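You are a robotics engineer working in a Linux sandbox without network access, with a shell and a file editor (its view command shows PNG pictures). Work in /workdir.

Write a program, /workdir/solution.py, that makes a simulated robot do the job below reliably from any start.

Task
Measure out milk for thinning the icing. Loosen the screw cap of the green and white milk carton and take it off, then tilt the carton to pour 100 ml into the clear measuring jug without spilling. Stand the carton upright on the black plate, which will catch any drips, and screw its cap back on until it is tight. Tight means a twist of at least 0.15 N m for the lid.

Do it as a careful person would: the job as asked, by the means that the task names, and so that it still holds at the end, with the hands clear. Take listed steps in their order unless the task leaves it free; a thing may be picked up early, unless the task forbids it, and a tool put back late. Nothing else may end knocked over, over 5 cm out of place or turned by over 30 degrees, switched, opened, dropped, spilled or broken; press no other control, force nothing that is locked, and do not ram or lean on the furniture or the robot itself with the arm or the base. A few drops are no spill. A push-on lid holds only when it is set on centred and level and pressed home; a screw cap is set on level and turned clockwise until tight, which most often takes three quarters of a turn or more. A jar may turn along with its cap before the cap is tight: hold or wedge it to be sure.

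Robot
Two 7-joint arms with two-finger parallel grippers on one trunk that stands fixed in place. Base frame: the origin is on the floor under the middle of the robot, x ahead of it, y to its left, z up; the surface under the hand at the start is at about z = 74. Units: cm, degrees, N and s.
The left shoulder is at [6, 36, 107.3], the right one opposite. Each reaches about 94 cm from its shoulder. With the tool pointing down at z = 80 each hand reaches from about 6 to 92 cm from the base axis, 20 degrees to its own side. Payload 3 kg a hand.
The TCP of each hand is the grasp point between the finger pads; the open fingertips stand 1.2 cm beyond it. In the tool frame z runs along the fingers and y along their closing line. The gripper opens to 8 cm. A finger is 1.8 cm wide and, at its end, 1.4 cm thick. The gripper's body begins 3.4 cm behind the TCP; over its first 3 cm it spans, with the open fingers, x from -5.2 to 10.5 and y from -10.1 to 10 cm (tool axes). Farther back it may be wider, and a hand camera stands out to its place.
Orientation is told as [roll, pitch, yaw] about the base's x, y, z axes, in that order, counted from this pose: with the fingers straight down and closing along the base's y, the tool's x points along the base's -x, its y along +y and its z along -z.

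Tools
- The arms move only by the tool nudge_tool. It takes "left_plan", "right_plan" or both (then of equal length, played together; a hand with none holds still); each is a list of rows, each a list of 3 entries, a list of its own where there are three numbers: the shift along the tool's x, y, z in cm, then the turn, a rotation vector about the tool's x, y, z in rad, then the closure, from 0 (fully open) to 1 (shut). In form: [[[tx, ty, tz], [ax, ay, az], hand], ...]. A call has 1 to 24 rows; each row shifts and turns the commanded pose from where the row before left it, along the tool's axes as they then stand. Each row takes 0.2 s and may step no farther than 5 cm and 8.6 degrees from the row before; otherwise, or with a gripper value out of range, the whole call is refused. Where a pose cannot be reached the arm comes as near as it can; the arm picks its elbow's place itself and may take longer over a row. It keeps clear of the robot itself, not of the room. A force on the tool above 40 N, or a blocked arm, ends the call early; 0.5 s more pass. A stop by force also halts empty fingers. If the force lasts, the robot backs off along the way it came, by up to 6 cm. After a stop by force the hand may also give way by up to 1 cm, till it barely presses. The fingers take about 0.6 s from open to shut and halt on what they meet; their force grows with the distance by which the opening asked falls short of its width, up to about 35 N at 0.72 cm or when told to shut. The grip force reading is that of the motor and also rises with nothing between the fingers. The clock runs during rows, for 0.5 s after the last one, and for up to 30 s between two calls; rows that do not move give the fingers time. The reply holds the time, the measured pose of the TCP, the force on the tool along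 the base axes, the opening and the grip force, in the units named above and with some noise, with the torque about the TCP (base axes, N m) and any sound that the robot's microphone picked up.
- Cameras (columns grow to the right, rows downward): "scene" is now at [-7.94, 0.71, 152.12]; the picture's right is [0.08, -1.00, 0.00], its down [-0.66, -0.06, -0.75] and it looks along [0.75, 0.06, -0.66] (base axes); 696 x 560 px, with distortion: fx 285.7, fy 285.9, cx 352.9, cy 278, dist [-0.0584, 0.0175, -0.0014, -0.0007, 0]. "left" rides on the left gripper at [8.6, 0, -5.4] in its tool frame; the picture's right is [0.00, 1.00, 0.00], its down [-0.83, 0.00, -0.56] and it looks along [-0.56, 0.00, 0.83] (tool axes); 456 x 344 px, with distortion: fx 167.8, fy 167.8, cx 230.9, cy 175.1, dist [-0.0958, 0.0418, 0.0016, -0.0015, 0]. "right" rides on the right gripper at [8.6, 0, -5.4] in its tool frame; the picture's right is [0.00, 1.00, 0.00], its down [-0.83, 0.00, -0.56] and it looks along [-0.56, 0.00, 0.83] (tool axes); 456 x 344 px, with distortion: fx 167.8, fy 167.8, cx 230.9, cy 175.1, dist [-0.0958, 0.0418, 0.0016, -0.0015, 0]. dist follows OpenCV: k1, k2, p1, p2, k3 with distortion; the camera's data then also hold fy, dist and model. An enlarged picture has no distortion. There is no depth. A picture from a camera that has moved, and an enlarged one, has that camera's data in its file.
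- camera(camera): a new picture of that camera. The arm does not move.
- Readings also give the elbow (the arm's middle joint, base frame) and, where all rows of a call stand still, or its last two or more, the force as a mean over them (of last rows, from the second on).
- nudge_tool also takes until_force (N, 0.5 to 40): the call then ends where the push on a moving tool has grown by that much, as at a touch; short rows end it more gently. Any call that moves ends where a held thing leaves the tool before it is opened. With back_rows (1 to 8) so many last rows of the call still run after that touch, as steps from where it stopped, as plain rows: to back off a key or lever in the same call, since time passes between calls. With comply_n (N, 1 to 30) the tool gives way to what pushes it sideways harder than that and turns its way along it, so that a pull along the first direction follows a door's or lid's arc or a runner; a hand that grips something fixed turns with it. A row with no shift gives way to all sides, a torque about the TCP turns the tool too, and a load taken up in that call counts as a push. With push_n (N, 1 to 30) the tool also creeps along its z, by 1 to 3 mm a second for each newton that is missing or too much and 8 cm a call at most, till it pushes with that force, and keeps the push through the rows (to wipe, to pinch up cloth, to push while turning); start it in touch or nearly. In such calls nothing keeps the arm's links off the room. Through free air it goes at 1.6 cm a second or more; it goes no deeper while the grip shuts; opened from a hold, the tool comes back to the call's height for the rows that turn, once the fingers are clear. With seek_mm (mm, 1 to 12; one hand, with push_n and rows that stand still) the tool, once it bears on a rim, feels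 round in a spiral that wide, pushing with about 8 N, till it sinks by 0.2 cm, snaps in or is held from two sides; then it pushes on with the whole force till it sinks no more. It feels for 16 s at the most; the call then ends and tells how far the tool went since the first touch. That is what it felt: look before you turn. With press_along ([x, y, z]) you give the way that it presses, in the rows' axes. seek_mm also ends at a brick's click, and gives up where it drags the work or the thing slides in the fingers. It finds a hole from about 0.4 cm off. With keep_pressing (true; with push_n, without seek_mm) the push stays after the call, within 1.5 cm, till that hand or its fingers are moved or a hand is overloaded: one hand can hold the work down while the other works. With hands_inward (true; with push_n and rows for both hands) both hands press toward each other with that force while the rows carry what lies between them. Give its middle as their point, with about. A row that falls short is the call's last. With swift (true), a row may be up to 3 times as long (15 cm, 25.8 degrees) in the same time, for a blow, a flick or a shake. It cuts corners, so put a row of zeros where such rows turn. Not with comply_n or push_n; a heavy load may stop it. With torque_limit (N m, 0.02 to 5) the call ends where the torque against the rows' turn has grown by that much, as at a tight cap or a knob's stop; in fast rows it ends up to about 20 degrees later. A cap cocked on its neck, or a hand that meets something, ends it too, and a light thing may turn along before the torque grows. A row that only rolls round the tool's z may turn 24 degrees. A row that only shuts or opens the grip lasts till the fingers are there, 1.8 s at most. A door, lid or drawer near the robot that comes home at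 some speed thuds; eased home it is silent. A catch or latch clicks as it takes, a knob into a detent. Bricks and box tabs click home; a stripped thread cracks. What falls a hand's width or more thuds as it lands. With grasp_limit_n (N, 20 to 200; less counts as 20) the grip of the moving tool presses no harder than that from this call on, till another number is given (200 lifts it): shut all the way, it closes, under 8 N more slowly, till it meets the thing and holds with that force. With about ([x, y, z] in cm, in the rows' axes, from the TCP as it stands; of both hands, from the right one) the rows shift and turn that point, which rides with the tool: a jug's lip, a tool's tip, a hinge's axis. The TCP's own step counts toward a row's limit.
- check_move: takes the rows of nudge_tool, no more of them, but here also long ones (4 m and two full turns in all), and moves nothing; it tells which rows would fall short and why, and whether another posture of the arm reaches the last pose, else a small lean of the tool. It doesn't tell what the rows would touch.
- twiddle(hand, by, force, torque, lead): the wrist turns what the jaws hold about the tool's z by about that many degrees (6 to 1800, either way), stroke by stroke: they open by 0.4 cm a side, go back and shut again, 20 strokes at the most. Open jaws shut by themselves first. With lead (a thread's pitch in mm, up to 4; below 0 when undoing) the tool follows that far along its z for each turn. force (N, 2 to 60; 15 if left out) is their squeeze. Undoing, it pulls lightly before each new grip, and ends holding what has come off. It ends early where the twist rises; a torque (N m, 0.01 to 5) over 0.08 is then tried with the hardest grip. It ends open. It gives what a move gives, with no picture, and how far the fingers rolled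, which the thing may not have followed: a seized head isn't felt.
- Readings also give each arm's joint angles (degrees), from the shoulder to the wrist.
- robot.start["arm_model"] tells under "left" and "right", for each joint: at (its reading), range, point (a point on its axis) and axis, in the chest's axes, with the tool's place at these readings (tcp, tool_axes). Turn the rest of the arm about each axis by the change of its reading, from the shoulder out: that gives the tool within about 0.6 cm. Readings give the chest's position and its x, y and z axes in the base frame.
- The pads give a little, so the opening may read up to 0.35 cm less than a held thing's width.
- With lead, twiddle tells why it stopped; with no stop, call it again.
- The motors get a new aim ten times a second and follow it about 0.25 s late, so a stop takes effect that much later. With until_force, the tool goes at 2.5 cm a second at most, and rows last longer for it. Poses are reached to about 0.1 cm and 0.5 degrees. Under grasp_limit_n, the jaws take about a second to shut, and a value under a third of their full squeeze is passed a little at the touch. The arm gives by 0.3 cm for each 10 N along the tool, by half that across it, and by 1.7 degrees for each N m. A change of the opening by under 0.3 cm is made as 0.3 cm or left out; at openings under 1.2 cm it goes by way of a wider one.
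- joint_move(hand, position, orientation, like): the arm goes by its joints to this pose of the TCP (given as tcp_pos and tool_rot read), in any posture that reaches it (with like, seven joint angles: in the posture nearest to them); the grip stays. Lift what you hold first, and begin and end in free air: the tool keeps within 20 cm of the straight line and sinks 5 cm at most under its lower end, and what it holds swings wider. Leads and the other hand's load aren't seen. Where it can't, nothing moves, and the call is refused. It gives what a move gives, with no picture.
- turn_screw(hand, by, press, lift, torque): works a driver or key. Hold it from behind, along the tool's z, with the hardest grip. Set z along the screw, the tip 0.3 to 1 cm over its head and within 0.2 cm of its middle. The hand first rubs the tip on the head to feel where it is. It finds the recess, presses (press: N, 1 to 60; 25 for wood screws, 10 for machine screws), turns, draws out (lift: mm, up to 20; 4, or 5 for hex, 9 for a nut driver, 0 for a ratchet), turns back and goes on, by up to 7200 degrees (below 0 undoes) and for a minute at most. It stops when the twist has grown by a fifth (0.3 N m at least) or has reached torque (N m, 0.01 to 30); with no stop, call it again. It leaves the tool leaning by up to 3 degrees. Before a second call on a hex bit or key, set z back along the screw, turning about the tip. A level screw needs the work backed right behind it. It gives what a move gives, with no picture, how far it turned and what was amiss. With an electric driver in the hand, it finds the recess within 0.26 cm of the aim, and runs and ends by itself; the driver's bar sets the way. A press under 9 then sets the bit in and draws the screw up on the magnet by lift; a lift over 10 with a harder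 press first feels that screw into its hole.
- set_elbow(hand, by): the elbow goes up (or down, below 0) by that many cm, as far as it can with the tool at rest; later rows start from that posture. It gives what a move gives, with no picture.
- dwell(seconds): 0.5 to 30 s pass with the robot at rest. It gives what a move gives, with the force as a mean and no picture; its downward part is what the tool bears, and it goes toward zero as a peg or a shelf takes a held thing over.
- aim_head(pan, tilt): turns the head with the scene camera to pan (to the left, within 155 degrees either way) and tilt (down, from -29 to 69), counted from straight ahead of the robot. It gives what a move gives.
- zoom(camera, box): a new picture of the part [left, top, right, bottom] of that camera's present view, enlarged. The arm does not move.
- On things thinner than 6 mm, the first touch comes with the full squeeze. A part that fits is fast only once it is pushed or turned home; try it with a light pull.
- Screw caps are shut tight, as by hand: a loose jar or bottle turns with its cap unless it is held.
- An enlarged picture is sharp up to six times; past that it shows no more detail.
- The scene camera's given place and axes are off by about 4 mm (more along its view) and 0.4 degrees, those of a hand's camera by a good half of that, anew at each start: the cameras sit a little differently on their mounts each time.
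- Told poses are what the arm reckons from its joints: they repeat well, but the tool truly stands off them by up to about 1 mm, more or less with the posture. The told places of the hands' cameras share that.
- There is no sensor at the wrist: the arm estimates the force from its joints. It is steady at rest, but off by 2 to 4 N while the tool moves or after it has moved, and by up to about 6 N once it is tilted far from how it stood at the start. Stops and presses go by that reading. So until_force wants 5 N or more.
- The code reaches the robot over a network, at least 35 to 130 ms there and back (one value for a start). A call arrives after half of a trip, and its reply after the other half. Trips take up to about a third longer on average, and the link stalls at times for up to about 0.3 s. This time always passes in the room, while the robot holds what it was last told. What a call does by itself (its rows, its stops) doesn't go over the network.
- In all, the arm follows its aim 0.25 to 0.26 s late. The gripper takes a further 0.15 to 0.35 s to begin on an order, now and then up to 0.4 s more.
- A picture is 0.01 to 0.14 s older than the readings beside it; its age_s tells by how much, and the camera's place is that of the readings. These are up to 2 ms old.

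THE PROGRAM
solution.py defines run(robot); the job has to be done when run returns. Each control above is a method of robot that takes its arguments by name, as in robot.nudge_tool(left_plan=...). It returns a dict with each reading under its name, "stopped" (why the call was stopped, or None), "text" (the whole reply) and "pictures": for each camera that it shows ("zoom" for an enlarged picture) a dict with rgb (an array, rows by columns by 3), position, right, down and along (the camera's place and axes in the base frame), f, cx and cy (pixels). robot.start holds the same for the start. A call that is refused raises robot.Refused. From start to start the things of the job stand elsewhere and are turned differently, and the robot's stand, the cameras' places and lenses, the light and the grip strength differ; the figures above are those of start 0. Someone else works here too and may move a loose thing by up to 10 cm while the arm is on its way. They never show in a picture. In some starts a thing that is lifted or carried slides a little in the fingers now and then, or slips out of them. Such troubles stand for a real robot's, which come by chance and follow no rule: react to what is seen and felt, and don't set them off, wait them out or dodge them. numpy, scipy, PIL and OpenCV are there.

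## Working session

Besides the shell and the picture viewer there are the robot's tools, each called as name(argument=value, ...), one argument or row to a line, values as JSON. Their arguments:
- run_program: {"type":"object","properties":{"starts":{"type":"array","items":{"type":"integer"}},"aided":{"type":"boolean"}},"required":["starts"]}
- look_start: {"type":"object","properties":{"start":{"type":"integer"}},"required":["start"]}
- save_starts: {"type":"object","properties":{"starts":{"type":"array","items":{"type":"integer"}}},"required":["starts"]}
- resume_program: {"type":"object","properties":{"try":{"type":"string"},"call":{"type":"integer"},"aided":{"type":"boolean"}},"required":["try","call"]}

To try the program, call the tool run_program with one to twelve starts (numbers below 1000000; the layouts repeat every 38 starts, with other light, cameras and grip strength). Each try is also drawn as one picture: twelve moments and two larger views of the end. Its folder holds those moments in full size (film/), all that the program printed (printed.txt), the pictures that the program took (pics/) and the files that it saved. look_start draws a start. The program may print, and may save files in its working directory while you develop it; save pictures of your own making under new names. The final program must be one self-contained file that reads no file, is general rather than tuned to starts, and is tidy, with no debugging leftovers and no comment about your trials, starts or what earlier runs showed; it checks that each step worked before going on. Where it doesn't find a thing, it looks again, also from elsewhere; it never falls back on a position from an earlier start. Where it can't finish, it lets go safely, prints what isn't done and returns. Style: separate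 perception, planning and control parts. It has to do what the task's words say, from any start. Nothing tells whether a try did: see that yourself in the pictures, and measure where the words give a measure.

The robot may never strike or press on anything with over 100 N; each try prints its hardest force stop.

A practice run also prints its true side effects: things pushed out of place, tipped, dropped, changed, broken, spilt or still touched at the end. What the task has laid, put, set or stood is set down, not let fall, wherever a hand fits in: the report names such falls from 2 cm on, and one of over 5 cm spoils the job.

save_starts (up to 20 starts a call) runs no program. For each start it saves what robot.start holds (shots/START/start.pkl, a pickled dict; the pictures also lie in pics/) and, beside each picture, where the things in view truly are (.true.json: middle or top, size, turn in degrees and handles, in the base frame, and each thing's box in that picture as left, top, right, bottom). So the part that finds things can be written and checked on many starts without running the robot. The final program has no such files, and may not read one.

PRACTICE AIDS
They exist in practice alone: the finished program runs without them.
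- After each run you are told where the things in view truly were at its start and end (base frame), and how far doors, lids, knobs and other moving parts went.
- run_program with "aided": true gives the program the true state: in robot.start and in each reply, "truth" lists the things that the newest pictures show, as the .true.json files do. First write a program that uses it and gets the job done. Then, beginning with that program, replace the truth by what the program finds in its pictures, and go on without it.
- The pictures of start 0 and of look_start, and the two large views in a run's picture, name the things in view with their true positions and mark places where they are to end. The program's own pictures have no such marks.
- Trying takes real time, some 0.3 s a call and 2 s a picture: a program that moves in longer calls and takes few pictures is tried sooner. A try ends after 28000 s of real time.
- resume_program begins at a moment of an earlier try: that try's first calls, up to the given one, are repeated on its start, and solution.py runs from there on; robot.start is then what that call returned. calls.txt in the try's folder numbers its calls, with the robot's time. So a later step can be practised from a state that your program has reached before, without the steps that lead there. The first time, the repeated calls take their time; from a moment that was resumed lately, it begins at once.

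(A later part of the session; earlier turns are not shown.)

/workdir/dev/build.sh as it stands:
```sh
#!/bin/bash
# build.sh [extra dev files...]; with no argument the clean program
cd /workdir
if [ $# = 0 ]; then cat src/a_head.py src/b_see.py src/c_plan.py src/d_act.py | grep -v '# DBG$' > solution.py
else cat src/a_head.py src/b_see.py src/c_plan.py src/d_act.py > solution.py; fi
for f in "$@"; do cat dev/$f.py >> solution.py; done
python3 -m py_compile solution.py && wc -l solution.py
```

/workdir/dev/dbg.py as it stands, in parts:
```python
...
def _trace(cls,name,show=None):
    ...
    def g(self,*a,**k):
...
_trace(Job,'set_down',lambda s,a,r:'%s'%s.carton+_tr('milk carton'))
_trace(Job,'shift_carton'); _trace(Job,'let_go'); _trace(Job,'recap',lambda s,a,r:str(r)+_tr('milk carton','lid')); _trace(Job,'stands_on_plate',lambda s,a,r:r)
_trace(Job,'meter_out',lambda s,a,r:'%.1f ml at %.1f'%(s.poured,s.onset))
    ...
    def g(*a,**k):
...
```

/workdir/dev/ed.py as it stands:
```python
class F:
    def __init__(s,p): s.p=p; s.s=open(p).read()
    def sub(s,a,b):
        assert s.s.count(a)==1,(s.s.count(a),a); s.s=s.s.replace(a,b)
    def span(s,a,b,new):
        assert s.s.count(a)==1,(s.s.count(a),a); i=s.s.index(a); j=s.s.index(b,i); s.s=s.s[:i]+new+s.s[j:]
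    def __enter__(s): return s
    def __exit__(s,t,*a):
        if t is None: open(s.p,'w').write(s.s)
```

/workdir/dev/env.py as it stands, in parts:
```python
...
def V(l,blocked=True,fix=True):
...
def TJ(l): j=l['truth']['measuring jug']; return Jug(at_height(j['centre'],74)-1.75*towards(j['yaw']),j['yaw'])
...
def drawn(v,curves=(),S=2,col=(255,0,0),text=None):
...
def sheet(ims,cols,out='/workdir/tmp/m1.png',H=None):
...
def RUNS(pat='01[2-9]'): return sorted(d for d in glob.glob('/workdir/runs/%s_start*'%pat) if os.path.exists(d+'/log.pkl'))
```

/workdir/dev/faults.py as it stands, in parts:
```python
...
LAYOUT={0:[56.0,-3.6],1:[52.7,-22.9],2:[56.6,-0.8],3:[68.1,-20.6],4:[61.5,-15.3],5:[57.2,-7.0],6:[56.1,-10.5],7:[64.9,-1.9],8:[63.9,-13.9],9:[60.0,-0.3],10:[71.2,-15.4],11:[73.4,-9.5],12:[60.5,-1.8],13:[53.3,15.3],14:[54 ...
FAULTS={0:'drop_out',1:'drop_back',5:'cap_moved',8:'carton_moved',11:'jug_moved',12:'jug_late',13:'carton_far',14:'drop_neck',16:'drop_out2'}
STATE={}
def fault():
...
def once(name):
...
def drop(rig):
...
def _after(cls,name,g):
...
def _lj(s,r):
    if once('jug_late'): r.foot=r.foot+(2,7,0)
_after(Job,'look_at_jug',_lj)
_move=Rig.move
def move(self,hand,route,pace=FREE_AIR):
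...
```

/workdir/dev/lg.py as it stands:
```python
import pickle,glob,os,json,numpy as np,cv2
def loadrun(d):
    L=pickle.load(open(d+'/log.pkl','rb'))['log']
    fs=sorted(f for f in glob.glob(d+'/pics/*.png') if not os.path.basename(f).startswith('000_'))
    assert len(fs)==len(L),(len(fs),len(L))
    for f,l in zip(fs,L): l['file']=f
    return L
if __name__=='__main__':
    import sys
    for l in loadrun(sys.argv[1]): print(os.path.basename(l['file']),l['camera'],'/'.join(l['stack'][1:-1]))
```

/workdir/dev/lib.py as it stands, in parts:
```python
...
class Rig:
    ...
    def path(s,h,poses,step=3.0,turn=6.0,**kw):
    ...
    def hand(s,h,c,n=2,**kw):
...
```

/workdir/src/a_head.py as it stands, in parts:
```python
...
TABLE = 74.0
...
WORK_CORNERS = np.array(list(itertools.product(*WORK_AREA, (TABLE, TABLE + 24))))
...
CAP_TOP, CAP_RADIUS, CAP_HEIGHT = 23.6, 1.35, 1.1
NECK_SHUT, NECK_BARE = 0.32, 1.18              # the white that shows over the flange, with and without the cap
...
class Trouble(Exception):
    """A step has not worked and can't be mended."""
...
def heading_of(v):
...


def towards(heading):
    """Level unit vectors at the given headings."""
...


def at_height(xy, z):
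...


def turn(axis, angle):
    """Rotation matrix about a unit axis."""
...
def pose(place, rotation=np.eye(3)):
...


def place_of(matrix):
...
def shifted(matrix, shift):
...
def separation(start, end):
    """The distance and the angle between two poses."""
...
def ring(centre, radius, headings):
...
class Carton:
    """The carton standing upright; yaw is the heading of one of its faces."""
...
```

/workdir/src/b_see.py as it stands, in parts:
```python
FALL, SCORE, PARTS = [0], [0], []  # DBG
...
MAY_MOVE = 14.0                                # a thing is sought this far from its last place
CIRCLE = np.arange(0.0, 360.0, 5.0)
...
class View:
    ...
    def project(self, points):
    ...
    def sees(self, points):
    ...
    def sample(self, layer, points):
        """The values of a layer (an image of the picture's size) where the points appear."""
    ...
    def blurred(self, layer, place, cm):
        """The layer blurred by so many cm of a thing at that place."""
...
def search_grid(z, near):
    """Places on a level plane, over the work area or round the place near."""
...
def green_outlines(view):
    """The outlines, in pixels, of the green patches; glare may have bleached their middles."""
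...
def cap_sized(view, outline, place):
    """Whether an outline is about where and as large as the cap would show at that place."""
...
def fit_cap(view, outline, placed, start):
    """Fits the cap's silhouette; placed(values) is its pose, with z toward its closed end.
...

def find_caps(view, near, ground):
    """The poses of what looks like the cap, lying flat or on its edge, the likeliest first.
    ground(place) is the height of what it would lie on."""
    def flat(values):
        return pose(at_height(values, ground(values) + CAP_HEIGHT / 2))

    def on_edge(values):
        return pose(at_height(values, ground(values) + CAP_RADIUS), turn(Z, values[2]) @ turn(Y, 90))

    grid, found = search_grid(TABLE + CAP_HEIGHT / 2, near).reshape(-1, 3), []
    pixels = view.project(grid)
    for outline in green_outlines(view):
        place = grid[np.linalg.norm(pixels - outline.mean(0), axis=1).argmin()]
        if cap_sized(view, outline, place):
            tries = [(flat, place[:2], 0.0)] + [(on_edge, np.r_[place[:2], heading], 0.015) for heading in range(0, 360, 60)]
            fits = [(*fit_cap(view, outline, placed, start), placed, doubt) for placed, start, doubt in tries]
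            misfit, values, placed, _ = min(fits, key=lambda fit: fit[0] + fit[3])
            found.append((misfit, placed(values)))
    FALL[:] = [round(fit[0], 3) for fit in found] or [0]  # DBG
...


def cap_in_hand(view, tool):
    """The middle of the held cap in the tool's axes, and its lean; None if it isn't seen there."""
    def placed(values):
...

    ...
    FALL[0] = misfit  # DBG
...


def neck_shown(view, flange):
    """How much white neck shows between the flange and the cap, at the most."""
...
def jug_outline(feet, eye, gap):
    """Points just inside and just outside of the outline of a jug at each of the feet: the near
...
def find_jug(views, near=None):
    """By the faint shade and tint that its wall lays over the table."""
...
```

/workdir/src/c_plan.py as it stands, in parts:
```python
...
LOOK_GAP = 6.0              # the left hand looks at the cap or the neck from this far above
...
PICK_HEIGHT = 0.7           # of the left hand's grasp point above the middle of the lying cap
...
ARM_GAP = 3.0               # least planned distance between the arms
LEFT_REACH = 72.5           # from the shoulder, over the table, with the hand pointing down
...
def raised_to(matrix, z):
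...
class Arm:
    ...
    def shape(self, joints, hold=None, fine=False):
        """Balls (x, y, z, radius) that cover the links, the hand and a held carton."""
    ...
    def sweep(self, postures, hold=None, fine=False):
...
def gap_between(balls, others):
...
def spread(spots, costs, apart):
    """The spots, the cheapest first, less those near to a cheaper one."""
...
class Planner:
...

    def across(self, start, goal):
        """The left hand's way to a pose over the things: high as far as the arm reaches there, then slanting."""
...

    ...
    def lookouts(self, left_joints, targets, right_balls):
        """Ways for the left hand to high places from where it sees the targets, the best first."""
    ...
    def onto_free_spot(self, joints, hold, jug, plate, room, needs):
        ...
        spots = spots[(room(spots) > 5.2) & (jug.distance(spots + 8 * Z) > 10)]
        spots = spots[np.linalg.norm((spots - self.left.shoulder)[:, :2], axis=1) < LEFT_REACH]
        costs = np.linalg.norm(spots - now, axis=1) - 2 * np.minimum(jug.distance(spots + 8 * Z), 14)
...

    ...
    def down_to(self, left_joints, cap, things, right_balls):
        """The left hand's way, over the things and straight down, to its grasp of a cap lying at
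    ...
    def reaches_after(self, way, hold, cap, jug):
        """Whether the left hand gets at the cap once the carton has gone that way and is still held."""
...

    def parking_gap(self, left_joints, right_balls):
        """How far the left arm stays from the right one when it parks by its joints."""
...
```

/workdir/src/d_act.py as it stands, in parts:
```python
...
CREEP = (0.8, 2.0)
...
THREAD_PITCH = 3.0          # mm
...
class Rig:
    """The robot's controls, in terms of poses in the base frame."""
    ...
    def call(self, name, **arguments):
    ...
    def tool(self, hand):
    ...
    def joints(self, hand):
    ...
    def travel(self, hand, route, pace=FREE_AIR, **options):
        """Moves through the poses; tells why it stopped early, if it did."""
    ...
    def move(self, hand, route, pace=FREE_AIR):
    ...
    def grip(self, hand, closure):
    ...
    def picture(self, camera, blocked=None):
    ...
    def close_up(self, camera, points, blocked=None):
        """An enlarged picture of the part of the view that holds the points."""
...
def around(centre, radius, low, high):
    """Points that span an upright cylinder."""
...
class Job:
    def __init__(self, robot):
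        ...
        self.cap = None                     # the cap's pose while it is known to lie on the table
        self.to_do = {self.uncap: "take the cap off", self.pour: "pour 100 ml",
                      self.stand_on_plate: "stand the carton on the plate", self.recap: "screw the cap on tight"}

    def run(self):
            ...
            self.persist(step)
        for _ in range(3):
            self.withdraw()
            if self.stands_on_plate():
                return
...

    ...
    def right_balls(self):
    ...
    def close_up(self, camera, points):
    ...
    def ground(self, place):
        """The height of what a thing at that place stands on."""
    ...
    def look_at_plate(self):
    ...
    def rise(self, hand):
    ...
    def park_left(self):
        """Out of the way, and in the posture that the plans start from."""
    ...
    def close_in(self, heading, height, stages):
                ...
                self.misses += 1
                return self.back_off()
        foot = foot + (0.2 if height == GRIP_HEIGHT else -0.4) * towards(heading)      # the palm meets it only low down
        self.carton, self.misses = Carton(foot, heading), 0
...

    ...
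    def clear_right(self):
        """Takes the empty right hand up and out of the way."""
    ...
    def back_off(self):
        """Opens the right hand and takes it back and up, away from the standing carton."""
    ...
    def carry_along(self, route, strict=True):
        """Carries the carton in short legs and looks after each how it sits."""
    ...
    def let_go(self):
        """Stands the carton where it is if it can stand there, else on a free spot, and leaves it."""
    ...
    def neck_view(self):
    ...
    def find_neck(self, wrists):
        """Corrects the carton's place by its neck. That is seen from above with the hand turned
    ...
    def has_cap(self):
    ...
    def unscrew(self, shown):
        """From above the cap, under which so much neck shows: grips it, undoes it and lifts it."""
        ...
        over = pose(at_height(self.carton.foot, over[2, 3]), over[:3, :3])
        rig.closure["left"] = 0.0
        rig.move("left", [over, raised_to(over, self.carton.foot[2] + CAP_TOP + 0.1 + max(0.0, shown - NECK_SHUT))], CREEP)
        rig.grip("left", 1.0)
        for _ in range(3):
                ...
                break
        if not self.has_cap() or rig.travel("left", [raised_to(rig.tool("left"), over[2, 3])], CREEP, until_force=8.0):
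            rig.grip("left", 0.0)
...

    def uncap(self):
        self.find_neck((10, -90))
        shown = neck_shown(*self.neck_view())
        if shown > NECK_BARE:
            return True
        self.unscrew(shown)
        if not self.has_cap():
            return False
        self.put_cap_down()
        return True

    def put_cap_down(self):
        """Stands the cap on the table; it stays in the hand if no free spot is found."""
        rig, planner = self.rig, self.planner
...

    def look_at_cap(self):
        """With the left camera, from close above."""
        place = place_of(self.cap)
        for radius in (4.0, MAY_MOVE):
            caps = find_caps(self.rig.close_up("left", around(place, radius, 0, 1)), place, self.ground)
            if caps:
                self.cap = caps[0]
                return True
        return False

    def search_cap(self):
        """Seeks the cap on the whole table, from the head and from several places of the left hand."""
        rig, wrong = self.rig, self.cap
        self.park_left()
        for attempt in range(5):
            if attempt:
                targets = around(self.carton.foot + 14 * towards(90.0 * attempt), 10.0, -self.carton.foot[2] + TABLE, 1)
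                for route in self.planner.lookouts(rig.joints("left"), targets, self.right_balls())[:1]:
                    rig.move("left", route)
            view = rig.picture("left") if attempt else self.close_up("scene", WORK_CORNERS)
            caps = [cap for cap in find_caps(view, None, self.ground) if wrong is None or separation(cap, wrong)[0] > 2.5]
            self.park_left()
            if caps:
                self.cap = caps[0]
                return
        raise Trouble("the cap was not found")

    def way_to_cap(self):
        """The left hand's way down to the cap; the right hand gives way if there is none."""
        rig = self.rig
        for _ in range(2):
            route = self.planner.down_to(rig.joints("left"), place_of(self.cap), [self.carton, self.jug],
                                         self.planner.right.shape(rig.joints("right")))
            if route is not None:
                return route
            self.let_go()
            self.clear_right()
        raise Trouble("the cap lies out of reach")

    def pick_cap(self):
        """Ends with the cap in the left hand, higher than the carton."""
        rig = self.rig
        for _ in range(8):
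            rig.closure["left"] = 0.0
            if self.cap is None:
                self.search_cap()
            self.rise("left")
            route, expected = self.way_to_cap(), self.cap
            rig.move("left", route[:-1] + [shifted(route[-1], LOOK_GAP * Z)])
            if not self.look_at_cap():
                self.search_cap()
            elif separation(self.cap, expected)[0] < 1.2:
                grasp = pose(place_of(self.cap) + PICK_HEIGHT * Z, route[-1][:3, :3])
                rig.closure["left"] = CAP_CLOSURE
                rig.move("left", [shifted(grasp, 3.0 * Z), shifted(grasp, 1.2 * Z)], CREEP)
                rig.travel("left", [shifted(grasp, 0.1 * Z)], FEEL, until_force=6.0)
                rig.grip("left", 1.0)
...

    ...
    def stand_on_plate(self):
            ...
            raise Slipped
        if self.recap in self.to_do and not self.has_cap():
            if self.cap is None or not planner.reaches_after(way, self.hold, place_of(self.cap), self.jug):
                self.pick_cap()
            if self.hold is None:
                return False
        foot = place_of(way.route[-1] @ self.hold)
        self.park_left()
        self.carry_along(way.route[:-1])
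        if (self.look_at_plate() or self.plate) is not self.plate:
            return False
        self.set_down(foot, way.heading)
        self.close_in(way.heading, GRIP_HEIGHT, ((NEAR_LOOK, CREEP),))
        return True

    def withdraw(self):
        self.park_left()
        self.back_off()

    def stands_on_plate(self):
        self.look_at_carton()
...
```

View /workdir/tmp/m1.png

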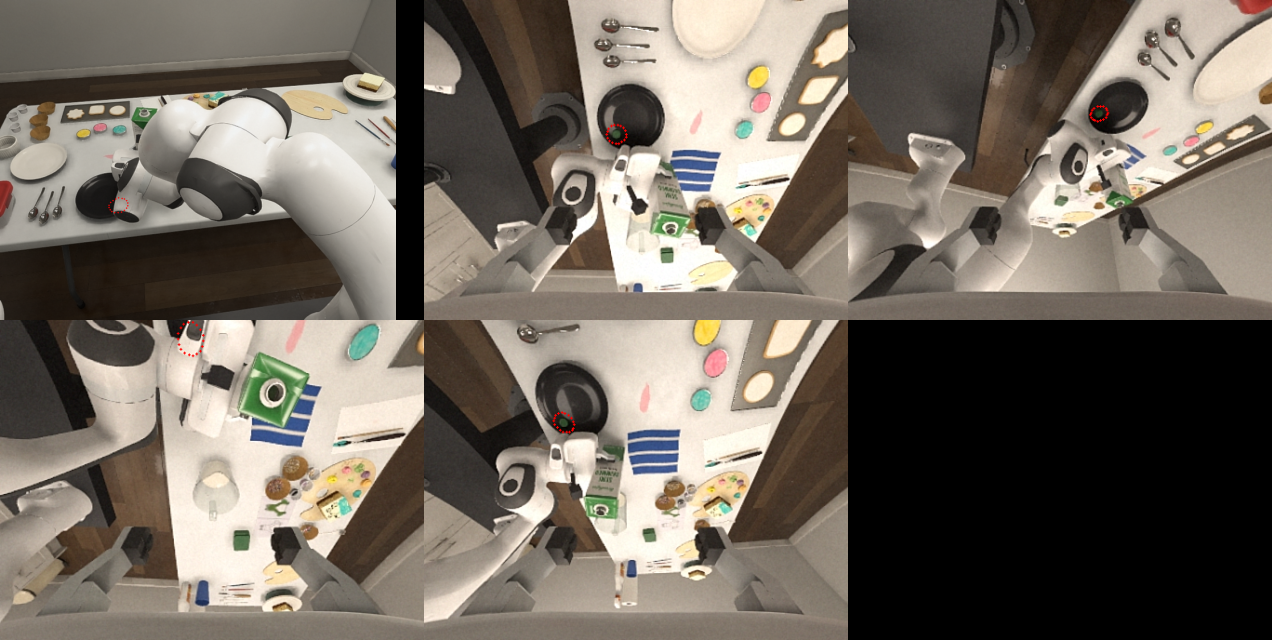

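```bash
cd /workdir; for d in runs/02[234]*; do echo -n "$(basename $d | cut -c10-):$(sed -n '/ pick_cap /,/ find_neck /p' $d/printed.txt | grep -c 'joint_move.*left') "; done; echo; cd dev; cat > q20.py <<'EOF'
from env import *
import sys
L=loadrun('/workdir/runs/024_start126'); ims=[]
for l in L:
    if 'look_at_jug' in l['stack']:
        v=V(l); j=TJ(l); r=find_jug([v],j.foot)
        i,o=jug_outline(j.foot,v.eye,0.7); clear=v.blurred(v.clear,j.foot,0.3); seen=v.sees((i+o)/2)
        print(l['camera'],FALL,seen.mean(),(v.sample(clear,o)-v.sample(clear,i))[seen].round(2))
        ims.append(drawn(v,[o[seen]],S=1))
sheet(ims,3,H=320)
EOF
python3 q20.py
```

```text
100:1 101:0 78:3 79:1 80:1 83:1 86:1 91:0 94:1 95:1 96:1 99:1 102:1 103:1 104:1 105:1 106:0 107:1 108:0 109:0 110:1 111:1 112:1 113:1 114:0 115:1 119:1 122:1 125:0 126:0 127:1 128:1 130:0 22:1 82:1 9:1 
scene [np.float64(0.2937118836811611), np.float64(0.25777060077303937)] 0.0 []
left [np.float64(0.43947909275690716), np.float64(0.2851943111419678)] 1.0 [ 0.04  0.11  0.17  0.15  0.13  0.1   0.05  0.08  0.11  0.12  0.11  0.09  0.14  0.03  0.06  0.05  0.02  0.01  0.01  0.02  0.01  0.01  0.04  0.06  0.03  0.    0.    0.01  0.08  0.51  0.02 -0.03  0.08  0.78  0.67  0.06
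 -0.   -0.06  0.01  0.03]
left [np.float64(0.5476580913861593), np.float64(0.27677151441574094)] 1.0 [ 0.14  0.12  0.16  0.15  0.14  0.11  0.01  0.08  0.1   0.09  0.09  0.08  0.15  0.12  0.06  0.04  0.02  0.01  0.02  0.03  0.04  0.07  0.12  0.16  0.45  0.4   0.15 -0.05 -0.08  0.19  0.04  0.    0.01  0.03  0.01  0.02
 -0.    0.03  0.05 -0.59]
left [np.float64(0.4734627560672597), np.float64(0.23668262163798018)] 1.0 [ 0.2   0.24  0.22  0.2   0.18  0.16  0.12  0.18  0.21  0.19  0.19  0.19  0.18 -1.25  0.14  0.08  0.06  0.05  0.05  0.03  0.04  0.05  0.08  0.16  0.05  0.03  0.    0.01  0.05  0.11  0.    0.   -0.    0.    0.   -0.41
 -0.87 -0.52 -0.76 -0.97]
left [np.float64(0.3575625912348429), np.float64(0.23076800386110943)] 1.0 [ 0.12  0.11  0.1   0.14  0.14  0.08  0.    0.02  0.04  0.07  0.07  0.09  0.12  0.03  0.04  0.05  0.05  0.04  0.04  0.05  0.06  0.1   0.15  0.14 -0.   -0.    0.   -0.31 -1.03 -0.86 -1.07  0.   -0.   -0.03  0.    0.01
 -0.   -0.13  0.    0.02]
```

View /workdir/tmp/m1.png

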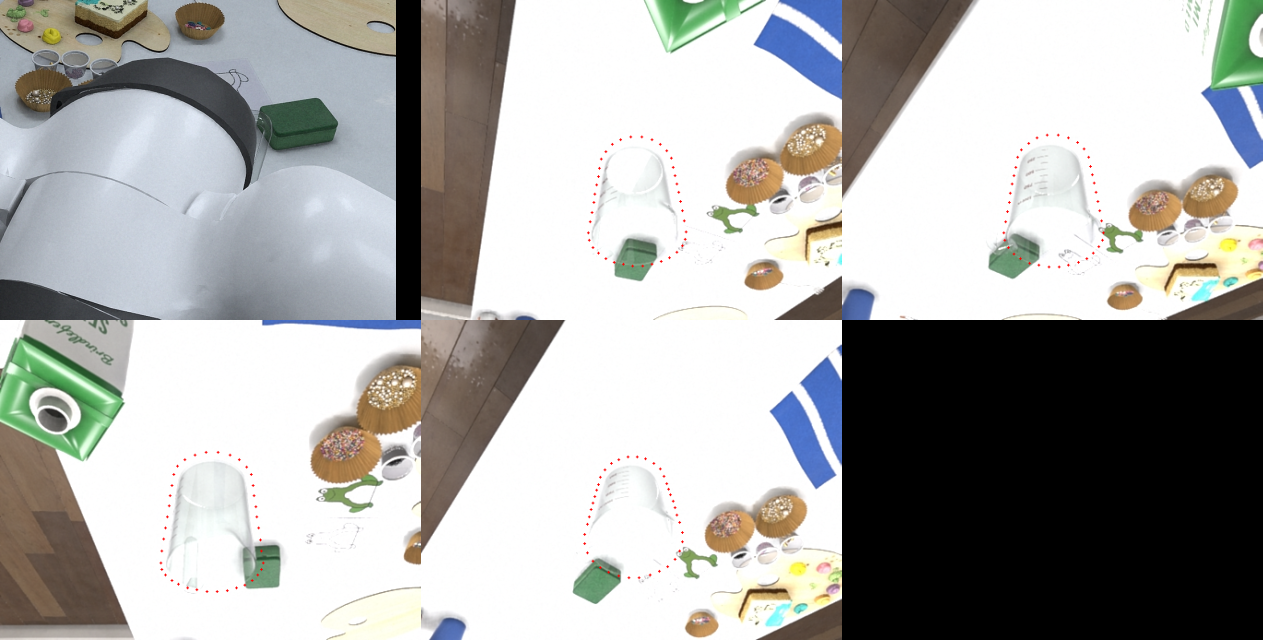

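```bash
cd /workdir/dev; cat > q21.py <<'EOF'
from env import *
out=[]
for d in RUNS('0[12][2-8]'):
    L=loadrun(d); g=[l for l in L if 'level_view' in l['stack']]
    s=[l for l in L if 'survey' in l['stack'] and l['camera']=='left' and l['kind']=='camera']
    j=[l for l in L if 'look_at_jug' in l['stack'] and l['camera']=='left']
    if not s: continue
    def lev(l,P):
        v=V(l,False,False); a=np.array([v.sample(v.rgb[...,i],P) for i in range(3)]); return np.median(a.reshape(3,-1),1).max()
    J=TJ(s[0]); P=ring(J.foot,7.0,CIRCLE)
    r=[lev(s[0],P), lev(j[0],P) if j else 0]
    if g:
        v=V(g[0],False,False); W=ring(J.foot+np.linspace(0.5,2,8)[:,None,None]*Z,4.8,heading_of(v.eye-J.foot)+np.linspace(130,230,30))
        r+=[lev(g[0],W),lev(g[-1],W-0.5*Z)]
    out.append((r[1] or r[0],d[-12:],np.round(r).astype(int).tolist()))
out.sort(reverse=True)
for o in out[:14]+out[-4:]: print(o[1:])
print(len(out), sorted([o[2][2] for o in out if len(o[2])>2])[-8:])
EOF
python3 q21.py
```

```text
('/022_start94', [255, 0, 188, 202])
('024_start126', [255, 254])
('/013_start15', [254, 0])
('/022_start96', [254, 0, 188, 190])
('/015_start51', [252, 0])
('/018_start86', [248, 0])
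('/022_start95', [248, 240, 214, 180])
('023_start110', [254, 232, 234, 226])
('/018_start82', [164, 232, 200, 187])
('/018_start83', [228, 230, 194, 194])
('023_start102', [251, 230, 220, 212])
('/016_start19', [230, 0])
('s/013_start1', [219, 229, 205, 164])
('024_start127', [247, 229, 191, 187])
('023_start111', [207, 168, 175, 167])
('023_start106', [162, 0, 197, 190])
('/015_start38', [151, 0])
('/015_start40', [149, 0])
87 [207, 208, 210, 210, 210, 214, 220, 234]
```

```bash
cd /workdir; python3 - <<'EOF'
import sys; sys.path.insert(0,'dev')
from ed import F
with F('src/b_see.py') as f:
    f.span('def find_caps(view, near, ground):','def cap_in_hand','''def cap_like(view, near):
    """The green patches of the cap's size: each one's outline and its place on the table."""
    grid = search_grid(TABLE + CAP_HEIGHT / 2, near).reshape(-1, 3)
    pixels = view.project(grid)
    for outline in green_outlines(view):
        place = grid[np.linalg.norm(pixels - outline.mean(0), axis=1).argmin()]
        if cap_sized(view, outline, place):
            yield outline, place


def find_cap(view, near, ground):
    """The pose of what looks most like the cap, lying flat or on its edge; ground(place) is
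    the height of what it would lie on."""
    def flat(values):
        return pose(at_height(values, ground(values) + CAP_HEIGHT / 2))

    def on_edge(values):
        return pose(at_height(values, ground(values) + CAP_RADIUS), turn(Z, values[2]) @ turn(Y, 90))

    found = []
    for outline, place in cap_like(view, near):
        tries = [(flat, place[:2], 0.0)] + [(on_edge, np.r_[place[:2], heading], 0.015) for heading in range(0, 360, 60)]
        for placed, start, doubt in tries:
            misfit, values = fit_cap(view, outline, placed, start)
            found.append((misfit + doubt, placed(values)))
    misfit, cap = min(found, key=lambda fit: fit[0], default=(np.inf, None))
    FALL[:] = [misfit]  # DBG
    return cap if misfit < 0.17 else None


''')
with F('src/c_plan.py') as f:
    f.sub('''    def across(self, start, goal):''','''    def left_reaches(self, spots):
        return np.linalg.norm((spots - self.left.shoulder)[..., :2], axis=-1) < LEFT_REACH

    def across(self, start, goal):''')
    assert f.s.count("spots = spots[np.linalg.norm((spots - self.left.shoulder)[:, :2], axis=1) < LEFT_REACH]")==2
    f.s=f.s.replace("spots = spots[np.linalg.norm((spots - self.left.shoulder)[:, :2], axis=1) < LEFT_REACH]","spots = spots[self.left_reaches(spots)]")
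    f.sub('''    def parking_gap(''','''    def in_the_way(self, left_joints, way, hold):
        """Whether the left arm, where it is, would be near the right one as that carries the carton."""
        return gap_between(self.left.shape(left_joints), self.right.sweep(way.postures, hold)) < 2 * ARM_GAP

    def parking_gap(''')
with F('src/d_act.py') as f:
    f.span("        for _ in range(3):\n            if not self.has_cap() or rig.call(\"twiddle\"","        if not self.has_cap() or rig.travel(\"left\", [raised_to(rig.tool(\"left\"), over",'''        if self.has_cap() and not rig.call("twiddle", hand="left", by=-720.0, force=35.0, lead=-THREAD_PITCH)["stopped"]:
            rig.move("left", [grasp], CREEP)        # the cap may have lain loose on the neck
            rig.grip("left", 1.0)
''')
    f.sub('''        rig.closure["left"] = 0.0
        rig.move("left", [over, raised_to(over, self.carton.foot[2] + CAP_TOP + 0.1 + max(0.0, shown - NECK_SHUT))], CREEP)
''','''        grasp = raised_to(over, self.carton.foot[2] + CAP_TOP + 0.1 + max(0.0, shown - NECK_SHUT))
        rig.closure["left"] = 0.0
        rig.move("left", [over, grasp], CREEP)
''')
    f.sub('''            rig.move("left", [grasp], CREEP)        # the cap may have lain loose on the neck
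''','''            rig.closure["left"] = 0.0               # the cap may have lain loose on the neck
            rig.move("left", [raised_to(rig.tool("left"), grasp[2, 3])], CREEP)
''')
    f.span('    def uncap(self):','    def put_cap_down','''    def uncap(self):
        self.find_neck((10, -90))
        shown = neck_shown(*self.neck_view())
        if shown < NECK_BARE:
            self.unscrew(shown)
            if not self.has_cap():
                return False
            self.put_cap_down()
        if self.cap is None and not self.has_cap():
            self.search_cap()
        return True

''')
    f.span('    def look_at_cap(self):','    def way_to_cap','''    def look_at_cap(self):
        """With the left camera, from close above."""
        place = place_of(self.cap)
        for radius in (4.0, MAY_MOVE):
            cap = find_cap(self.rig.close_up("left", around(place, radius, 0, 1)), place, self.ground)
            if cap is not None:
                self.cap = cap
                return True
        return False

    def search_cap(self):
        """Seeks the cap on the whole table, from the head and from several places of the left hand."""
        rig, self.cap = self.rig, None
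        for attempt in range(5):
            self.park_left()
            camera = "left" if attempt else "scene"
            if attempt:
                targets = around(at_height(self.carton.foot, TABLE) + 14 * towards(90.0 * attempt), 10.0, 0, 1)
                for route in self.planner.lookouts(rig.joints("left"), targets, self.right_balls())[:1]:
                    rig.move("left", route)
            view = rig.picture(camera) if attempt else rig.close_up(camera, WORK_CORNERS)
            places = np.array([place for _, place in cap_like(view, None)]).reshape(-1, 3)
            for place in spread(places, np.linalg.norm(places - self.carton.foot, axis=1), 2.0):
                if self.planner.left_reaches(place) and all(np.linalg.norm(place - other) > 3 for other in self.not_caps):
                    self.cap = find_cap(rig.close_up(camera, around(place, 5.0, 0, 1)), place, self.ground)
                    if self.cap is not None:
                        return self.park_left()
        self.park_left()

''')
    f.sub("        self.to_do = {self.uncap","        self.not_caps = []                  # places where a close look found no cap\n        self.to_do = {self.uncap")
    f.span('    def way_to_cap(self):','                grasp = pose(place_of(self.cap) + PICK_HEIGHT','''    def way_to_cap(self):
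        """The left hand's way down to the cap; the right hand gives way if it hides the cap or bars the way."""
        rig = self.rig
        for last in (False, True):
            if self.cap is None:
                self.search_cap()
            if self.cap is not None:
                self.rise("left")
                route = self.planner.down_to(rig.joints("left"), place_of(self.cap), [self.carton, self.jug],
                                             self.planner.right.shape(rig.joints("right")))
                if route is not None:
                    return route
            if not last:
                self.let_go()
                self.clear_right()
        raise Trouble("the cap was not found" if self.cap is None else "the cap lies out of reach")

    def pick_cap(self):
        """Ends with the cap in the left hand, higher than the carton."""
        rig = self.rig
        for _ in range(8):
            rig.closure["left"] = 0.0
            route, expected = self.way_to_cap(), self.cap
            rig.move("left", route[:-1] + [shifted(route[-1], LOOK_GAP * Z)])
            if not self.look_at_cap():
                self.not_caps.append(place_of(expected))
                self.cap = None
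            elif separation(self.cap, expected)[0] < 1.2:
''')
    f.span('''        if self.recap in self.to_do and not self.has_cap():
            if self.cap is None or''','        if (self.look_at_plate() or self.plate) is not self.plate','''        if self.recap in self.to_do and not self.has_cap():
            if self.cap is None:
                self.search_cap()
            if self.cap is not None and not planner.reaches_after(way, self.hold, place_of(self.cap), self.jug):
                self.pick_cap()
                self.rise("left")
            if self.hold is None:
                return False
        foot = place_of(way.route[-1] @ self.hold)
        if planner.in_the_way(rig.joints("left"), way, self.hold):
            self.park_left()
        self.carry_along(way.route[:-1])
''')
with F('dev/dbg.py') as f:
    f.sub("_trace(Job,'shift_carton');","_trace(Planner,'in_the_way',lambda s,a,r:r); _trace(Job,'shift_carton');")
EOF
grep -n "find_caps" src/* dev/dbg.py; sed -n '/    def unscrew/,/    def put_cap_down/p' src/d_act.py
```

```text
    def unscrew(self, shown):
        """From above the cap, under which so much neck shows: grips it, undoes it and lifts it."""
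        rig = self.rig
        over = rig.tool("left")
        over = pose(at_height(self.carton.foot, over[2, 3]), over[:3, :3])
        grasp = raised_to(over, self.carton.foot[2] + CAP_TOP + 0.1 + max(0.0, shown - NECK_SHUT))
        rig.closure["left"] = 0.0
        rig.move("left", [over, grasp], CREEP)
        rig.grip("left", 1.0)
        if self.has_cap() and not rig.call("twiddle", hand="left", by=-720.0, force=35.0, lead=-THREAD_PITCH)["stopped"]:
            rig.closure["left"] = 0.0               # the cap may have lain loose on the neck
            rig.move("left", [raised_to(rig.tool("left"), grasp[2, 3])], CREEP)
            rig.grip("left", 1.0)
        if not self.has_cap() or rig.travel("left", [raised_to(rig.tool("left"), over[2, 3])], CREEP, until_force=8.0):
            rig.grip("left", 0.0)
            rig.move("left", [raised_to(rig.tool("left"), over[2, 3])], CREEP)
        self.unwind_left()

    def uncap(self):
        self.find_neck((10, -90))
        shown = neck_shown(*self.neck_view())
        if shown < NECK_BARE:
            self.unscrew(shown)
            if not self.has_cap():
                return False
            self.put_cap_down()
        if self.cap is None and not self.has_cap():
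            self.search_cap()
        return True

    def put_cap_down(self):
```

```bash
cd /workdir; python3 - <<'EOF'
import sys; sys.path.insert(0,'dev')
from ed import F
with F('src/d_act.py') as f:
    f.span('    def uncap(self):','    def put_cap_down','''    def uncap(self):
        self.find_neck((10, -90))
        shown = neck_shown(*self.neck_view())
        if shown > NECK_BARE:       # the cap has been lost
            self.search_cap()
            return True
        self.unscrew(shown)
        if self.has_cap():
            self.put_cap_down()
        return self.has_cap() or self.cap is not None

''')
    f.sub('''        rig = self.rig
        rig.grip("right", 0.0)
        self.hold = self.watch = None
        tool = rig.tool("right")''','''        rig = self.rig
        self.park_left()
        rig.grip("right", 0.0)
        self.hold = self.watch = None
        tool = rig.tool("right")''')
    f.sub('''    def withdraw(self):
        self.park_left()
        self.back_off()

''','')
    f.sub("            self.withdraw()\n","            self.back_off()\n")
with F('dev/faults.py') as f:
    f.span("FAULTS={","STATE={}","FAULTS={0:'drop_out',1:'drop_back',14:'drop_neck',16:'drop_out2',17:'jug_late',19:'drop_lift',20:'plate_late',21:'carton_late',23:'drop_back',24:'drop_out'}\n")
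    f.sub("    if once('jug_late'): r.foot=r.foot+(2,7,0)","    if r is not None and once('jug_late'): r.foot=r.foot+(2,7,0)")
    f.sub("_move=Rig.move","""def _lp(s,r):
    if r is not None and once('plate_late'): r.foot=r.foot+(4,-6,0)
_after(Job,'look_at_plate',_lp)
def _us(s,r):
    if once('drop_lift'): drop(s.rig)
_after(Job,'unscrew',_us)
_ci=Job.close_in
def ci(s,h,z,st):
    if once('carton_late'): s.carton=Carton(s.carton.foot+5*towards(h+130),s.carton.yaw)
    return _ci(s,h,z,st)
Job.close_in=ci
_move=Rig.move""")
EOF
dev/build.sh dbg faults
```

```text
2166 solution.py
```

run_program(
  starts=[114,115,126,128,130,131,133,134,135,137,138,82],
  aided=true,
)

```text
start 114: the program ran to its end; ended at 375 s after 252 calls; force stops 1, the hardest at 40 N; side effects: none; picture: runs/025_start114/film.png
truly, at the start (base frame, cm): milk carton middle [56.0, -3.6, 85.6], turned 13.0 degrees; measuring jug middle [60.8, -22.4, 81.2], turned -93.0 degrees; side plate middle [57.7, 18.1, 75.0], turned -179.0 degrees; lid middle [56.0, -3.6, 97.1], turned 13.0 degrees; teaspoon middle [58.0, 33.5, 74.7], turned -180.0 degrees; teaspoon middle [56.2, 37.1, 74.7], turned 178.0 degrees
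truly, at the end (base frame, cm): milk carton middle [59.3, 1.2, 85.6], turned -7.0 degrees; measuring jug middle [60.8, -22.4, 81.2], turned -93.0 degrees; side plate middle [54.5, 16.7, 75.0], turned 174.0 degrees; lid middle [50.0, 15.4, 75.2], turned -64.0 degrees; teaspoon middle [58.0, 33.5, 74.7], turned -180.0 degrees; teaspoon middle [56.2, 37.1, 74.7], turned 178.0 degrees; teaspoon middle [58.4, 40.7, 74.7], turned 176.0 degrees; wiping cloth middle [79.2, -1.2, 74.1], its own corners [[87.6, -10.2, 74.2], [88.1, 6.7, 74.2], [71.3, 7.4, 74.1], [70.8, -9.4, 74.1]], 100% lying open; side plate middle [78.0, 44.0, 75.0], turned 90.0 degrees; lid middle [56.0, 55.5, 80.6], turned 90.0 degrees; take-home box middle [56.0, 55.5, 77.4], turned 90.0 degrees; pan of teal food paint middle [93.4, 15.0, 74.7], turned 78.0 degrees; pan of yellow food paint middle [92.8, 29.7, 74.7], turned 115.0 degrees
 so far: 1, the hardest at 40 N']
 375.2 look_at_cap True (array([50.03, 15.28, 75.15]), array([0., 0., 1.])) [0.1] TRUE lid [50.0, 15.4] y-64 t180 z[74.6, 75.7]
!! pick_cap Trouble('the cap could not be picked up')
Not done: stand the carton on the plate, screw the cap on tight (the cap could not be picked up)
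                                                                                                                                                                                                                                                                                                                                                                                                                                                                                                                                                                                                                                                                                                                                                                                                                                                                                                                                                                                                                                                                                                                                                                                                                                                                                                                                                                                                                                                                                                                                                                                                                                                                                                                                                                                                                                                                                                                                                                                                                                                                                                                                                                                    .
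END ['stand the carton on the plate', 'screw the cap on tight'] 100 ml at 81.8 375.2

start 115: the program ran to its end; ended at 501 s after 351 calls; force stops 0; side effects: milk/cap on the floor; picture: runs/025_start115/film.png
truly, at the start (base frame, cm): milk carton middle [52.7, -22.9, 85.6], turned 0.0 degrees; measuring jug middle [64.1, -35.2, 81.2], turned 94.0 degrees; side plate middle [59.4, 13.7, 75.0], turned 6.0 degrees; lid middle [52.7, -22.9, 97.1], turned 0.0 degrees
truly, at the end (base frame, cm): milk carton middle [59.2, 13.2, 86.3], turned 89.0 degrees; measuring jug middle [64.1, -35.2, 81.2], turned 94.0 degrees; side plate middle [59.4, 13.7, 75.0], turned 6.0 degrees
0.3] M [-0.25, -0.33, 0.13] o 8.0 
    joint_move 501.3 left [32.96, 49.99, 120.01] q [-23 -47  -3 140  -2  86 -25] F [-0.2, 0.1, -0.7] M [0.11, -0.42, 0.0] o 8.0 
 501.3 search_cap None None [0.54] TRUE lid [40.7, 39.0] y-10 t0 z[113.8, 114.9]
!! pick_cap Trouble('the cap was not found')
Not done: screw the cap on tight (the cap was not found)
                                                                                                                                                                                                                                                                                                                                                                                                                                                                                                                                                                                                                                                                                                                                                                                                                                                                                                                                                                                                                                                                                                                                                                                                                                                                                                                                                                          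                                                                                                                                                                                                                                                                                                                                                                                                                                                                                                                                                                                                                                                                                                                                                                                                          .
END ['screw the cap on tight'] 97 ml at 85.7 501.3

start 126: the program ran to its end; ended at 263 s after 178 calls; force stops 0; side effects: none; picture: runs/025_start126/film.png
truly, at the start (base frame, cm): milk carton middle [60.5, -1.8, 85.6], turned -38.0 degrees; measuring jug middle [69.6, -33.4, 81.2], turned -112.0 degrees; side plate middle [76.5, 18.2, 75.0], turned -91.0 degrees; lid middle [60.5, -1.8, 97.1], turned -39.0 degrees
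truly, at the end (base frame, cm): milk carton middle [68.1, -1.4, 85.6], turned -11.0 degrees; measuring jug middle [69.6, -33.4, 81.2], turned -112.0 degrees; side plate middle [76.5, 18.2, 75.0], turned -91.0 degrees
l 260.3 right [58.72, 0.32, 82.61] q [  69   47  -20  114 -109   69  -14] F [1.7, 5.6, -0.1] M [-0.14, -0.08, -1.02] o 7.96 
    nudge_tool 262.9 right [58.57, 0.29, 113.92] q [  71    6  -24  124 -110   64  -46] F [1.8, 4.6, -0.4] M [-0.17, -0.13, -0.86] o 7.96 
 262.9 shift_carton 
 262.9 let_go 
                                                                                                                                                                                                                                                                                                                                                                                                                                                                                                                                                                                                                                                                                                                                                                                                                                                                                                                                                                                                                                                                                                                                                                                                                                                                                                                                                                                                                                                                                                                                                                                                                                                                                                                                                                                                                                                                                                                                                       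                                                                                                                                                                                                                             .
END ['pour 100 ml', 'stand the carton on the plate', 'screw the cap on tight'] 0 ml at 85.5 262.9

start 128: the program ran to its end; ended at 387 s after 279 calls; force stops 0; side effects: none; picture: runs/025_start128/film.png
truly, at the start (base frame, cm): milk carton middle [54.1, -2.2, 85.6], turned -4.0 degrees; measuring jug middle [59.5, -35.8, 81.2], turned -144.0 degrees; side plate middle [63.2, 24.4, 75.0], turned 85.0 degrees; lid middle [54.1, -2.2, 97.1], turned -4.0 degrees
truly, at the end (base frame, cm): milk carton middle [63.0, 23.7, 86.3], turned 2.0 degrees; measuring jug middle [59.5, -35.8, 81.2], turned -144.0 degrees; side plate middle [63.2, 24.4, 75.0], turned 85.0 degrees
 0.0] M [-0.03, -0.13, 0.14] o 7.98 
    joint_move 386.6 left [32.94, 50.0, 120.01] q [-23 -47  -3 140  -2  86 -25] F [2.4, -1.4, 0.3] M [0.15, 0.27, 0.18] o 7.98 
 386.6 search_cap None None [0.] TRUE lid [64.2, 18.9] y173 t180 z[74.6, 75.7]
!! pick_cap Trouble('the cap was not found')
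Not done: screw the cap on tight (the cap was not found)
                                                                                                                                                                                                                                                                                                                                                                                                                                                                                                                                                                                                                                                                                                                                                                                                                                                                                                                                                                                                                                                                                                                                                                                                                                                                                                                                                                                                                                                                                                                                                                                                                                                                                                                                                                                                                                                                                                                                                                                                                                                                                                                                                                                    .
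END ['screw the cap on tight'] 100 ml at 84.0 386.6

start 130: the program ran to its end; ended at 299 s after 211 calls; force stops 0; side effects: milk is still touched; picture: runs/025_start130/film.png
truly, at the start (base frame, cm): milk carton middle [54.4, -2.3, 85.6], turned -34.0 degrees; measuring jug middle [60.4, -19.7, 81.2], turned -91.0 degrees; side plate middle [59.2, 18.4, 75.0], turned 14.0 degrees; lid middle [54.4, -2.3, 97.1], turned -34.0 degrees
truly, at the end (base frame, cm): milk carton middle [68.0, 4.6, 90.1], turned -20.0 degrees; measuring jug middle [60.4, -19.7, 81.2], turned -90.0 degrees; side plate middle [59.2, 18.4, 75.0], turned 14.0 degrees; lid middle [55.6, 5.3, 74.5], turned 157.0 degrees; wiping cloth middle [84.2, -1.3, 74.1], its own corners [[92.6, -10.2, 74.2], [93.1, 6.7, 74.2], [76.3, 7.4, 74.1], [75.8, -9.5, 74.1]], 100% lying open; teaspoon middle [63.0, 33.5, 74.7], turned -180.0 degrees; baking case of sugar pearls middle [91.2, -16.7, 75.5], turned 90.0 degrees; pan of teal food paint middle [98.4, 15.0, 74.7], turned 78.0 degrees; teaspoon middle [61.2, 37.1, 74.7], turned 178.0 degrees; baking case of rainbow sprinkles middle [87.4, -24.7, 75.5], turned 90.0 degrees; teaspoon middle [63.4, 40.7, 74.7], turned 176.0 degrees; portion cup of gold sugar shapes middle [98.4, -18.3, 75.5], turned 90.0 degrees; pan of pink food paint middle [101.0, 23.2, 74.7], turned 98.0 degrees; pan of yellow food paint middle [97.8, 29.7, 74.7], turned 115.0 degrees; portion cup of pink sugar crystals middle [97.5, -22.8, 75.5], turned 90.0 degrees; portion cup of black sugar middle [94.7, -26.7, 75.5], turned 90.0 degrees
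 the carton on the plate, screw the cap on tight (there is no free spot for the carton)
 298.7 check_hold foot [-8.5 -0.   0. ] change 0.00 tilt 0.0 TRUE milk [68.0, 4.6] y-20 t0 z[78.5, 101.8]
!! shift_carton Trouble('there is no free spot for the carton')
While letting go: there is no free spot for the carton
                                                                                                                                                                                                                                                                                                                                                                                                                                                                                                                                                                                                                                                                                                                                                                                                                                                                                                                                                                                                                                                                                                                                                                                                                                                                                                                                                                                                                                                                                                                                                                                                                                                                                                                                                                                                                                                                                                                                                                                                                                                                                                                                                                       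             .
END ['stand the carton on the plate', 'screw the cap on tight'] 100 ml at 81.7 298.7

start 131: the program ran to its end; ended at 426 s after 269 calls; force stops 0; side effects: none; picture: runs/025_start131/film.png
truly, at the start (base frame, cm): milk carton middle [50.9, -6.5, 85.6], turned 156.0 degrees; measuring jug middle [67.6, -25.9, 81.2], turned 82.0 degrees; side plate middle [59.2, 14.4, 75.0], turned -6.0 degrees; lid middle [50.9, -6.5, 97.1], turned 156.0 degrees; teaspoon middle [58.0, 28.5, 74.7], turned -180.0 degrees; teaspoon middle [56.2, 32.1, 74.7], turned 178.0 degrees; teaspoon middle [58.4, 35.7, 74.7], turned 176.0 degrees
truly, at the end (base frame, cm): milk carton middle [59.3, 14.1, 86.3], turned 179.0 degrees; measuring jug middle [67.6, -25.9, 81.2], turned 82.0 degrees; side plate middle [59.2, 14.4, 75.0], turned -6.0 degrees; lid middle [59.3, 14.1, 97.7], turned -164.0 degrees; teaspoon middle [58.0, 28.5, 74.7], turned -180.0 degrees; teaspoon middle [56.2, 32.1, 74.7], turned 178.0 degrees
 [ 106   16  -48  116 -101   59  -47] F [1.1, 0.3, -2.8] M [-0.22, -0.2, -0.21] o 7.95 
 425.0 look_at_carton True Carton(foot=array([59.43, 14.1 , 74.6 ]), yaw=88.84128325454411) TRUE milk [59.3, 14.1] y179 t0 z[74.6, 97.9]
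 425.0 look_at_plate Plate(foot=array([59.1, 14.4, 74. ])) same True TRUE side [59.2, 14.4] y-6 t0 z[74.0, 76.0]
 425.0 stands_on_plate True
DONE
                                                                                                                                                                                                                                                                                                                                                                                                                                                                                                                                                                                                                                                                                                                                                                                                                                                                                                                                                                                                                                                                                                                                                                                                                                                                                                                                                                                                                                                                                                                                                                                                                                                                                                                                                                                                                                                                                                                                                                                                                                                                                                                                                                                    .
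END [] 98 ml at 82.1 425.0

start 133: the program ran to its end; ended at 426 s after 297 calls; force stops 0; side effects: none; picture: runs/025_start133/film.png
truly, at the start (base frame, cm): milk carton middle [66.3, -6.5, 85.6], turned -173.0 degrees; measuring jug middle [67.3, -31.6, 81.2], turned 68.0 degrees; side plate middle [69.0, 14.0, 75.0], turned 90.0 degrees; lid middle [66.3, -6.5, 97.1], turned -173.0 degrees
truly, at the end (base frame, cm): milk carton middle [69.0, 13.7, 86.3], turned 173.0 degrees; measuring jug middle [67.3, -31.6, 81.2], turned 68.0 degrees; side plate middle [69.0, 14.0, 75.0], turned 90.0 degrees
[-0.13, -0.09, 0.21] o 7.96 
    joint_move 425.5 left [32.97, 50.01, 119.97] q [-23 -47  -3 140  -2  86 -24] F [0.4, -1.9, 0.6] M [0.29, 0.06, 0.18] o 7.96 
 425.5 search_cap None None [0.03 0.  ] TRUE lid [58.3, -27.1] y-64 t180 z[74.0, 75.1]
!! pick_cap Trouble('the cap was not found')
Not done: screw the cap on tight (the cap was not found)
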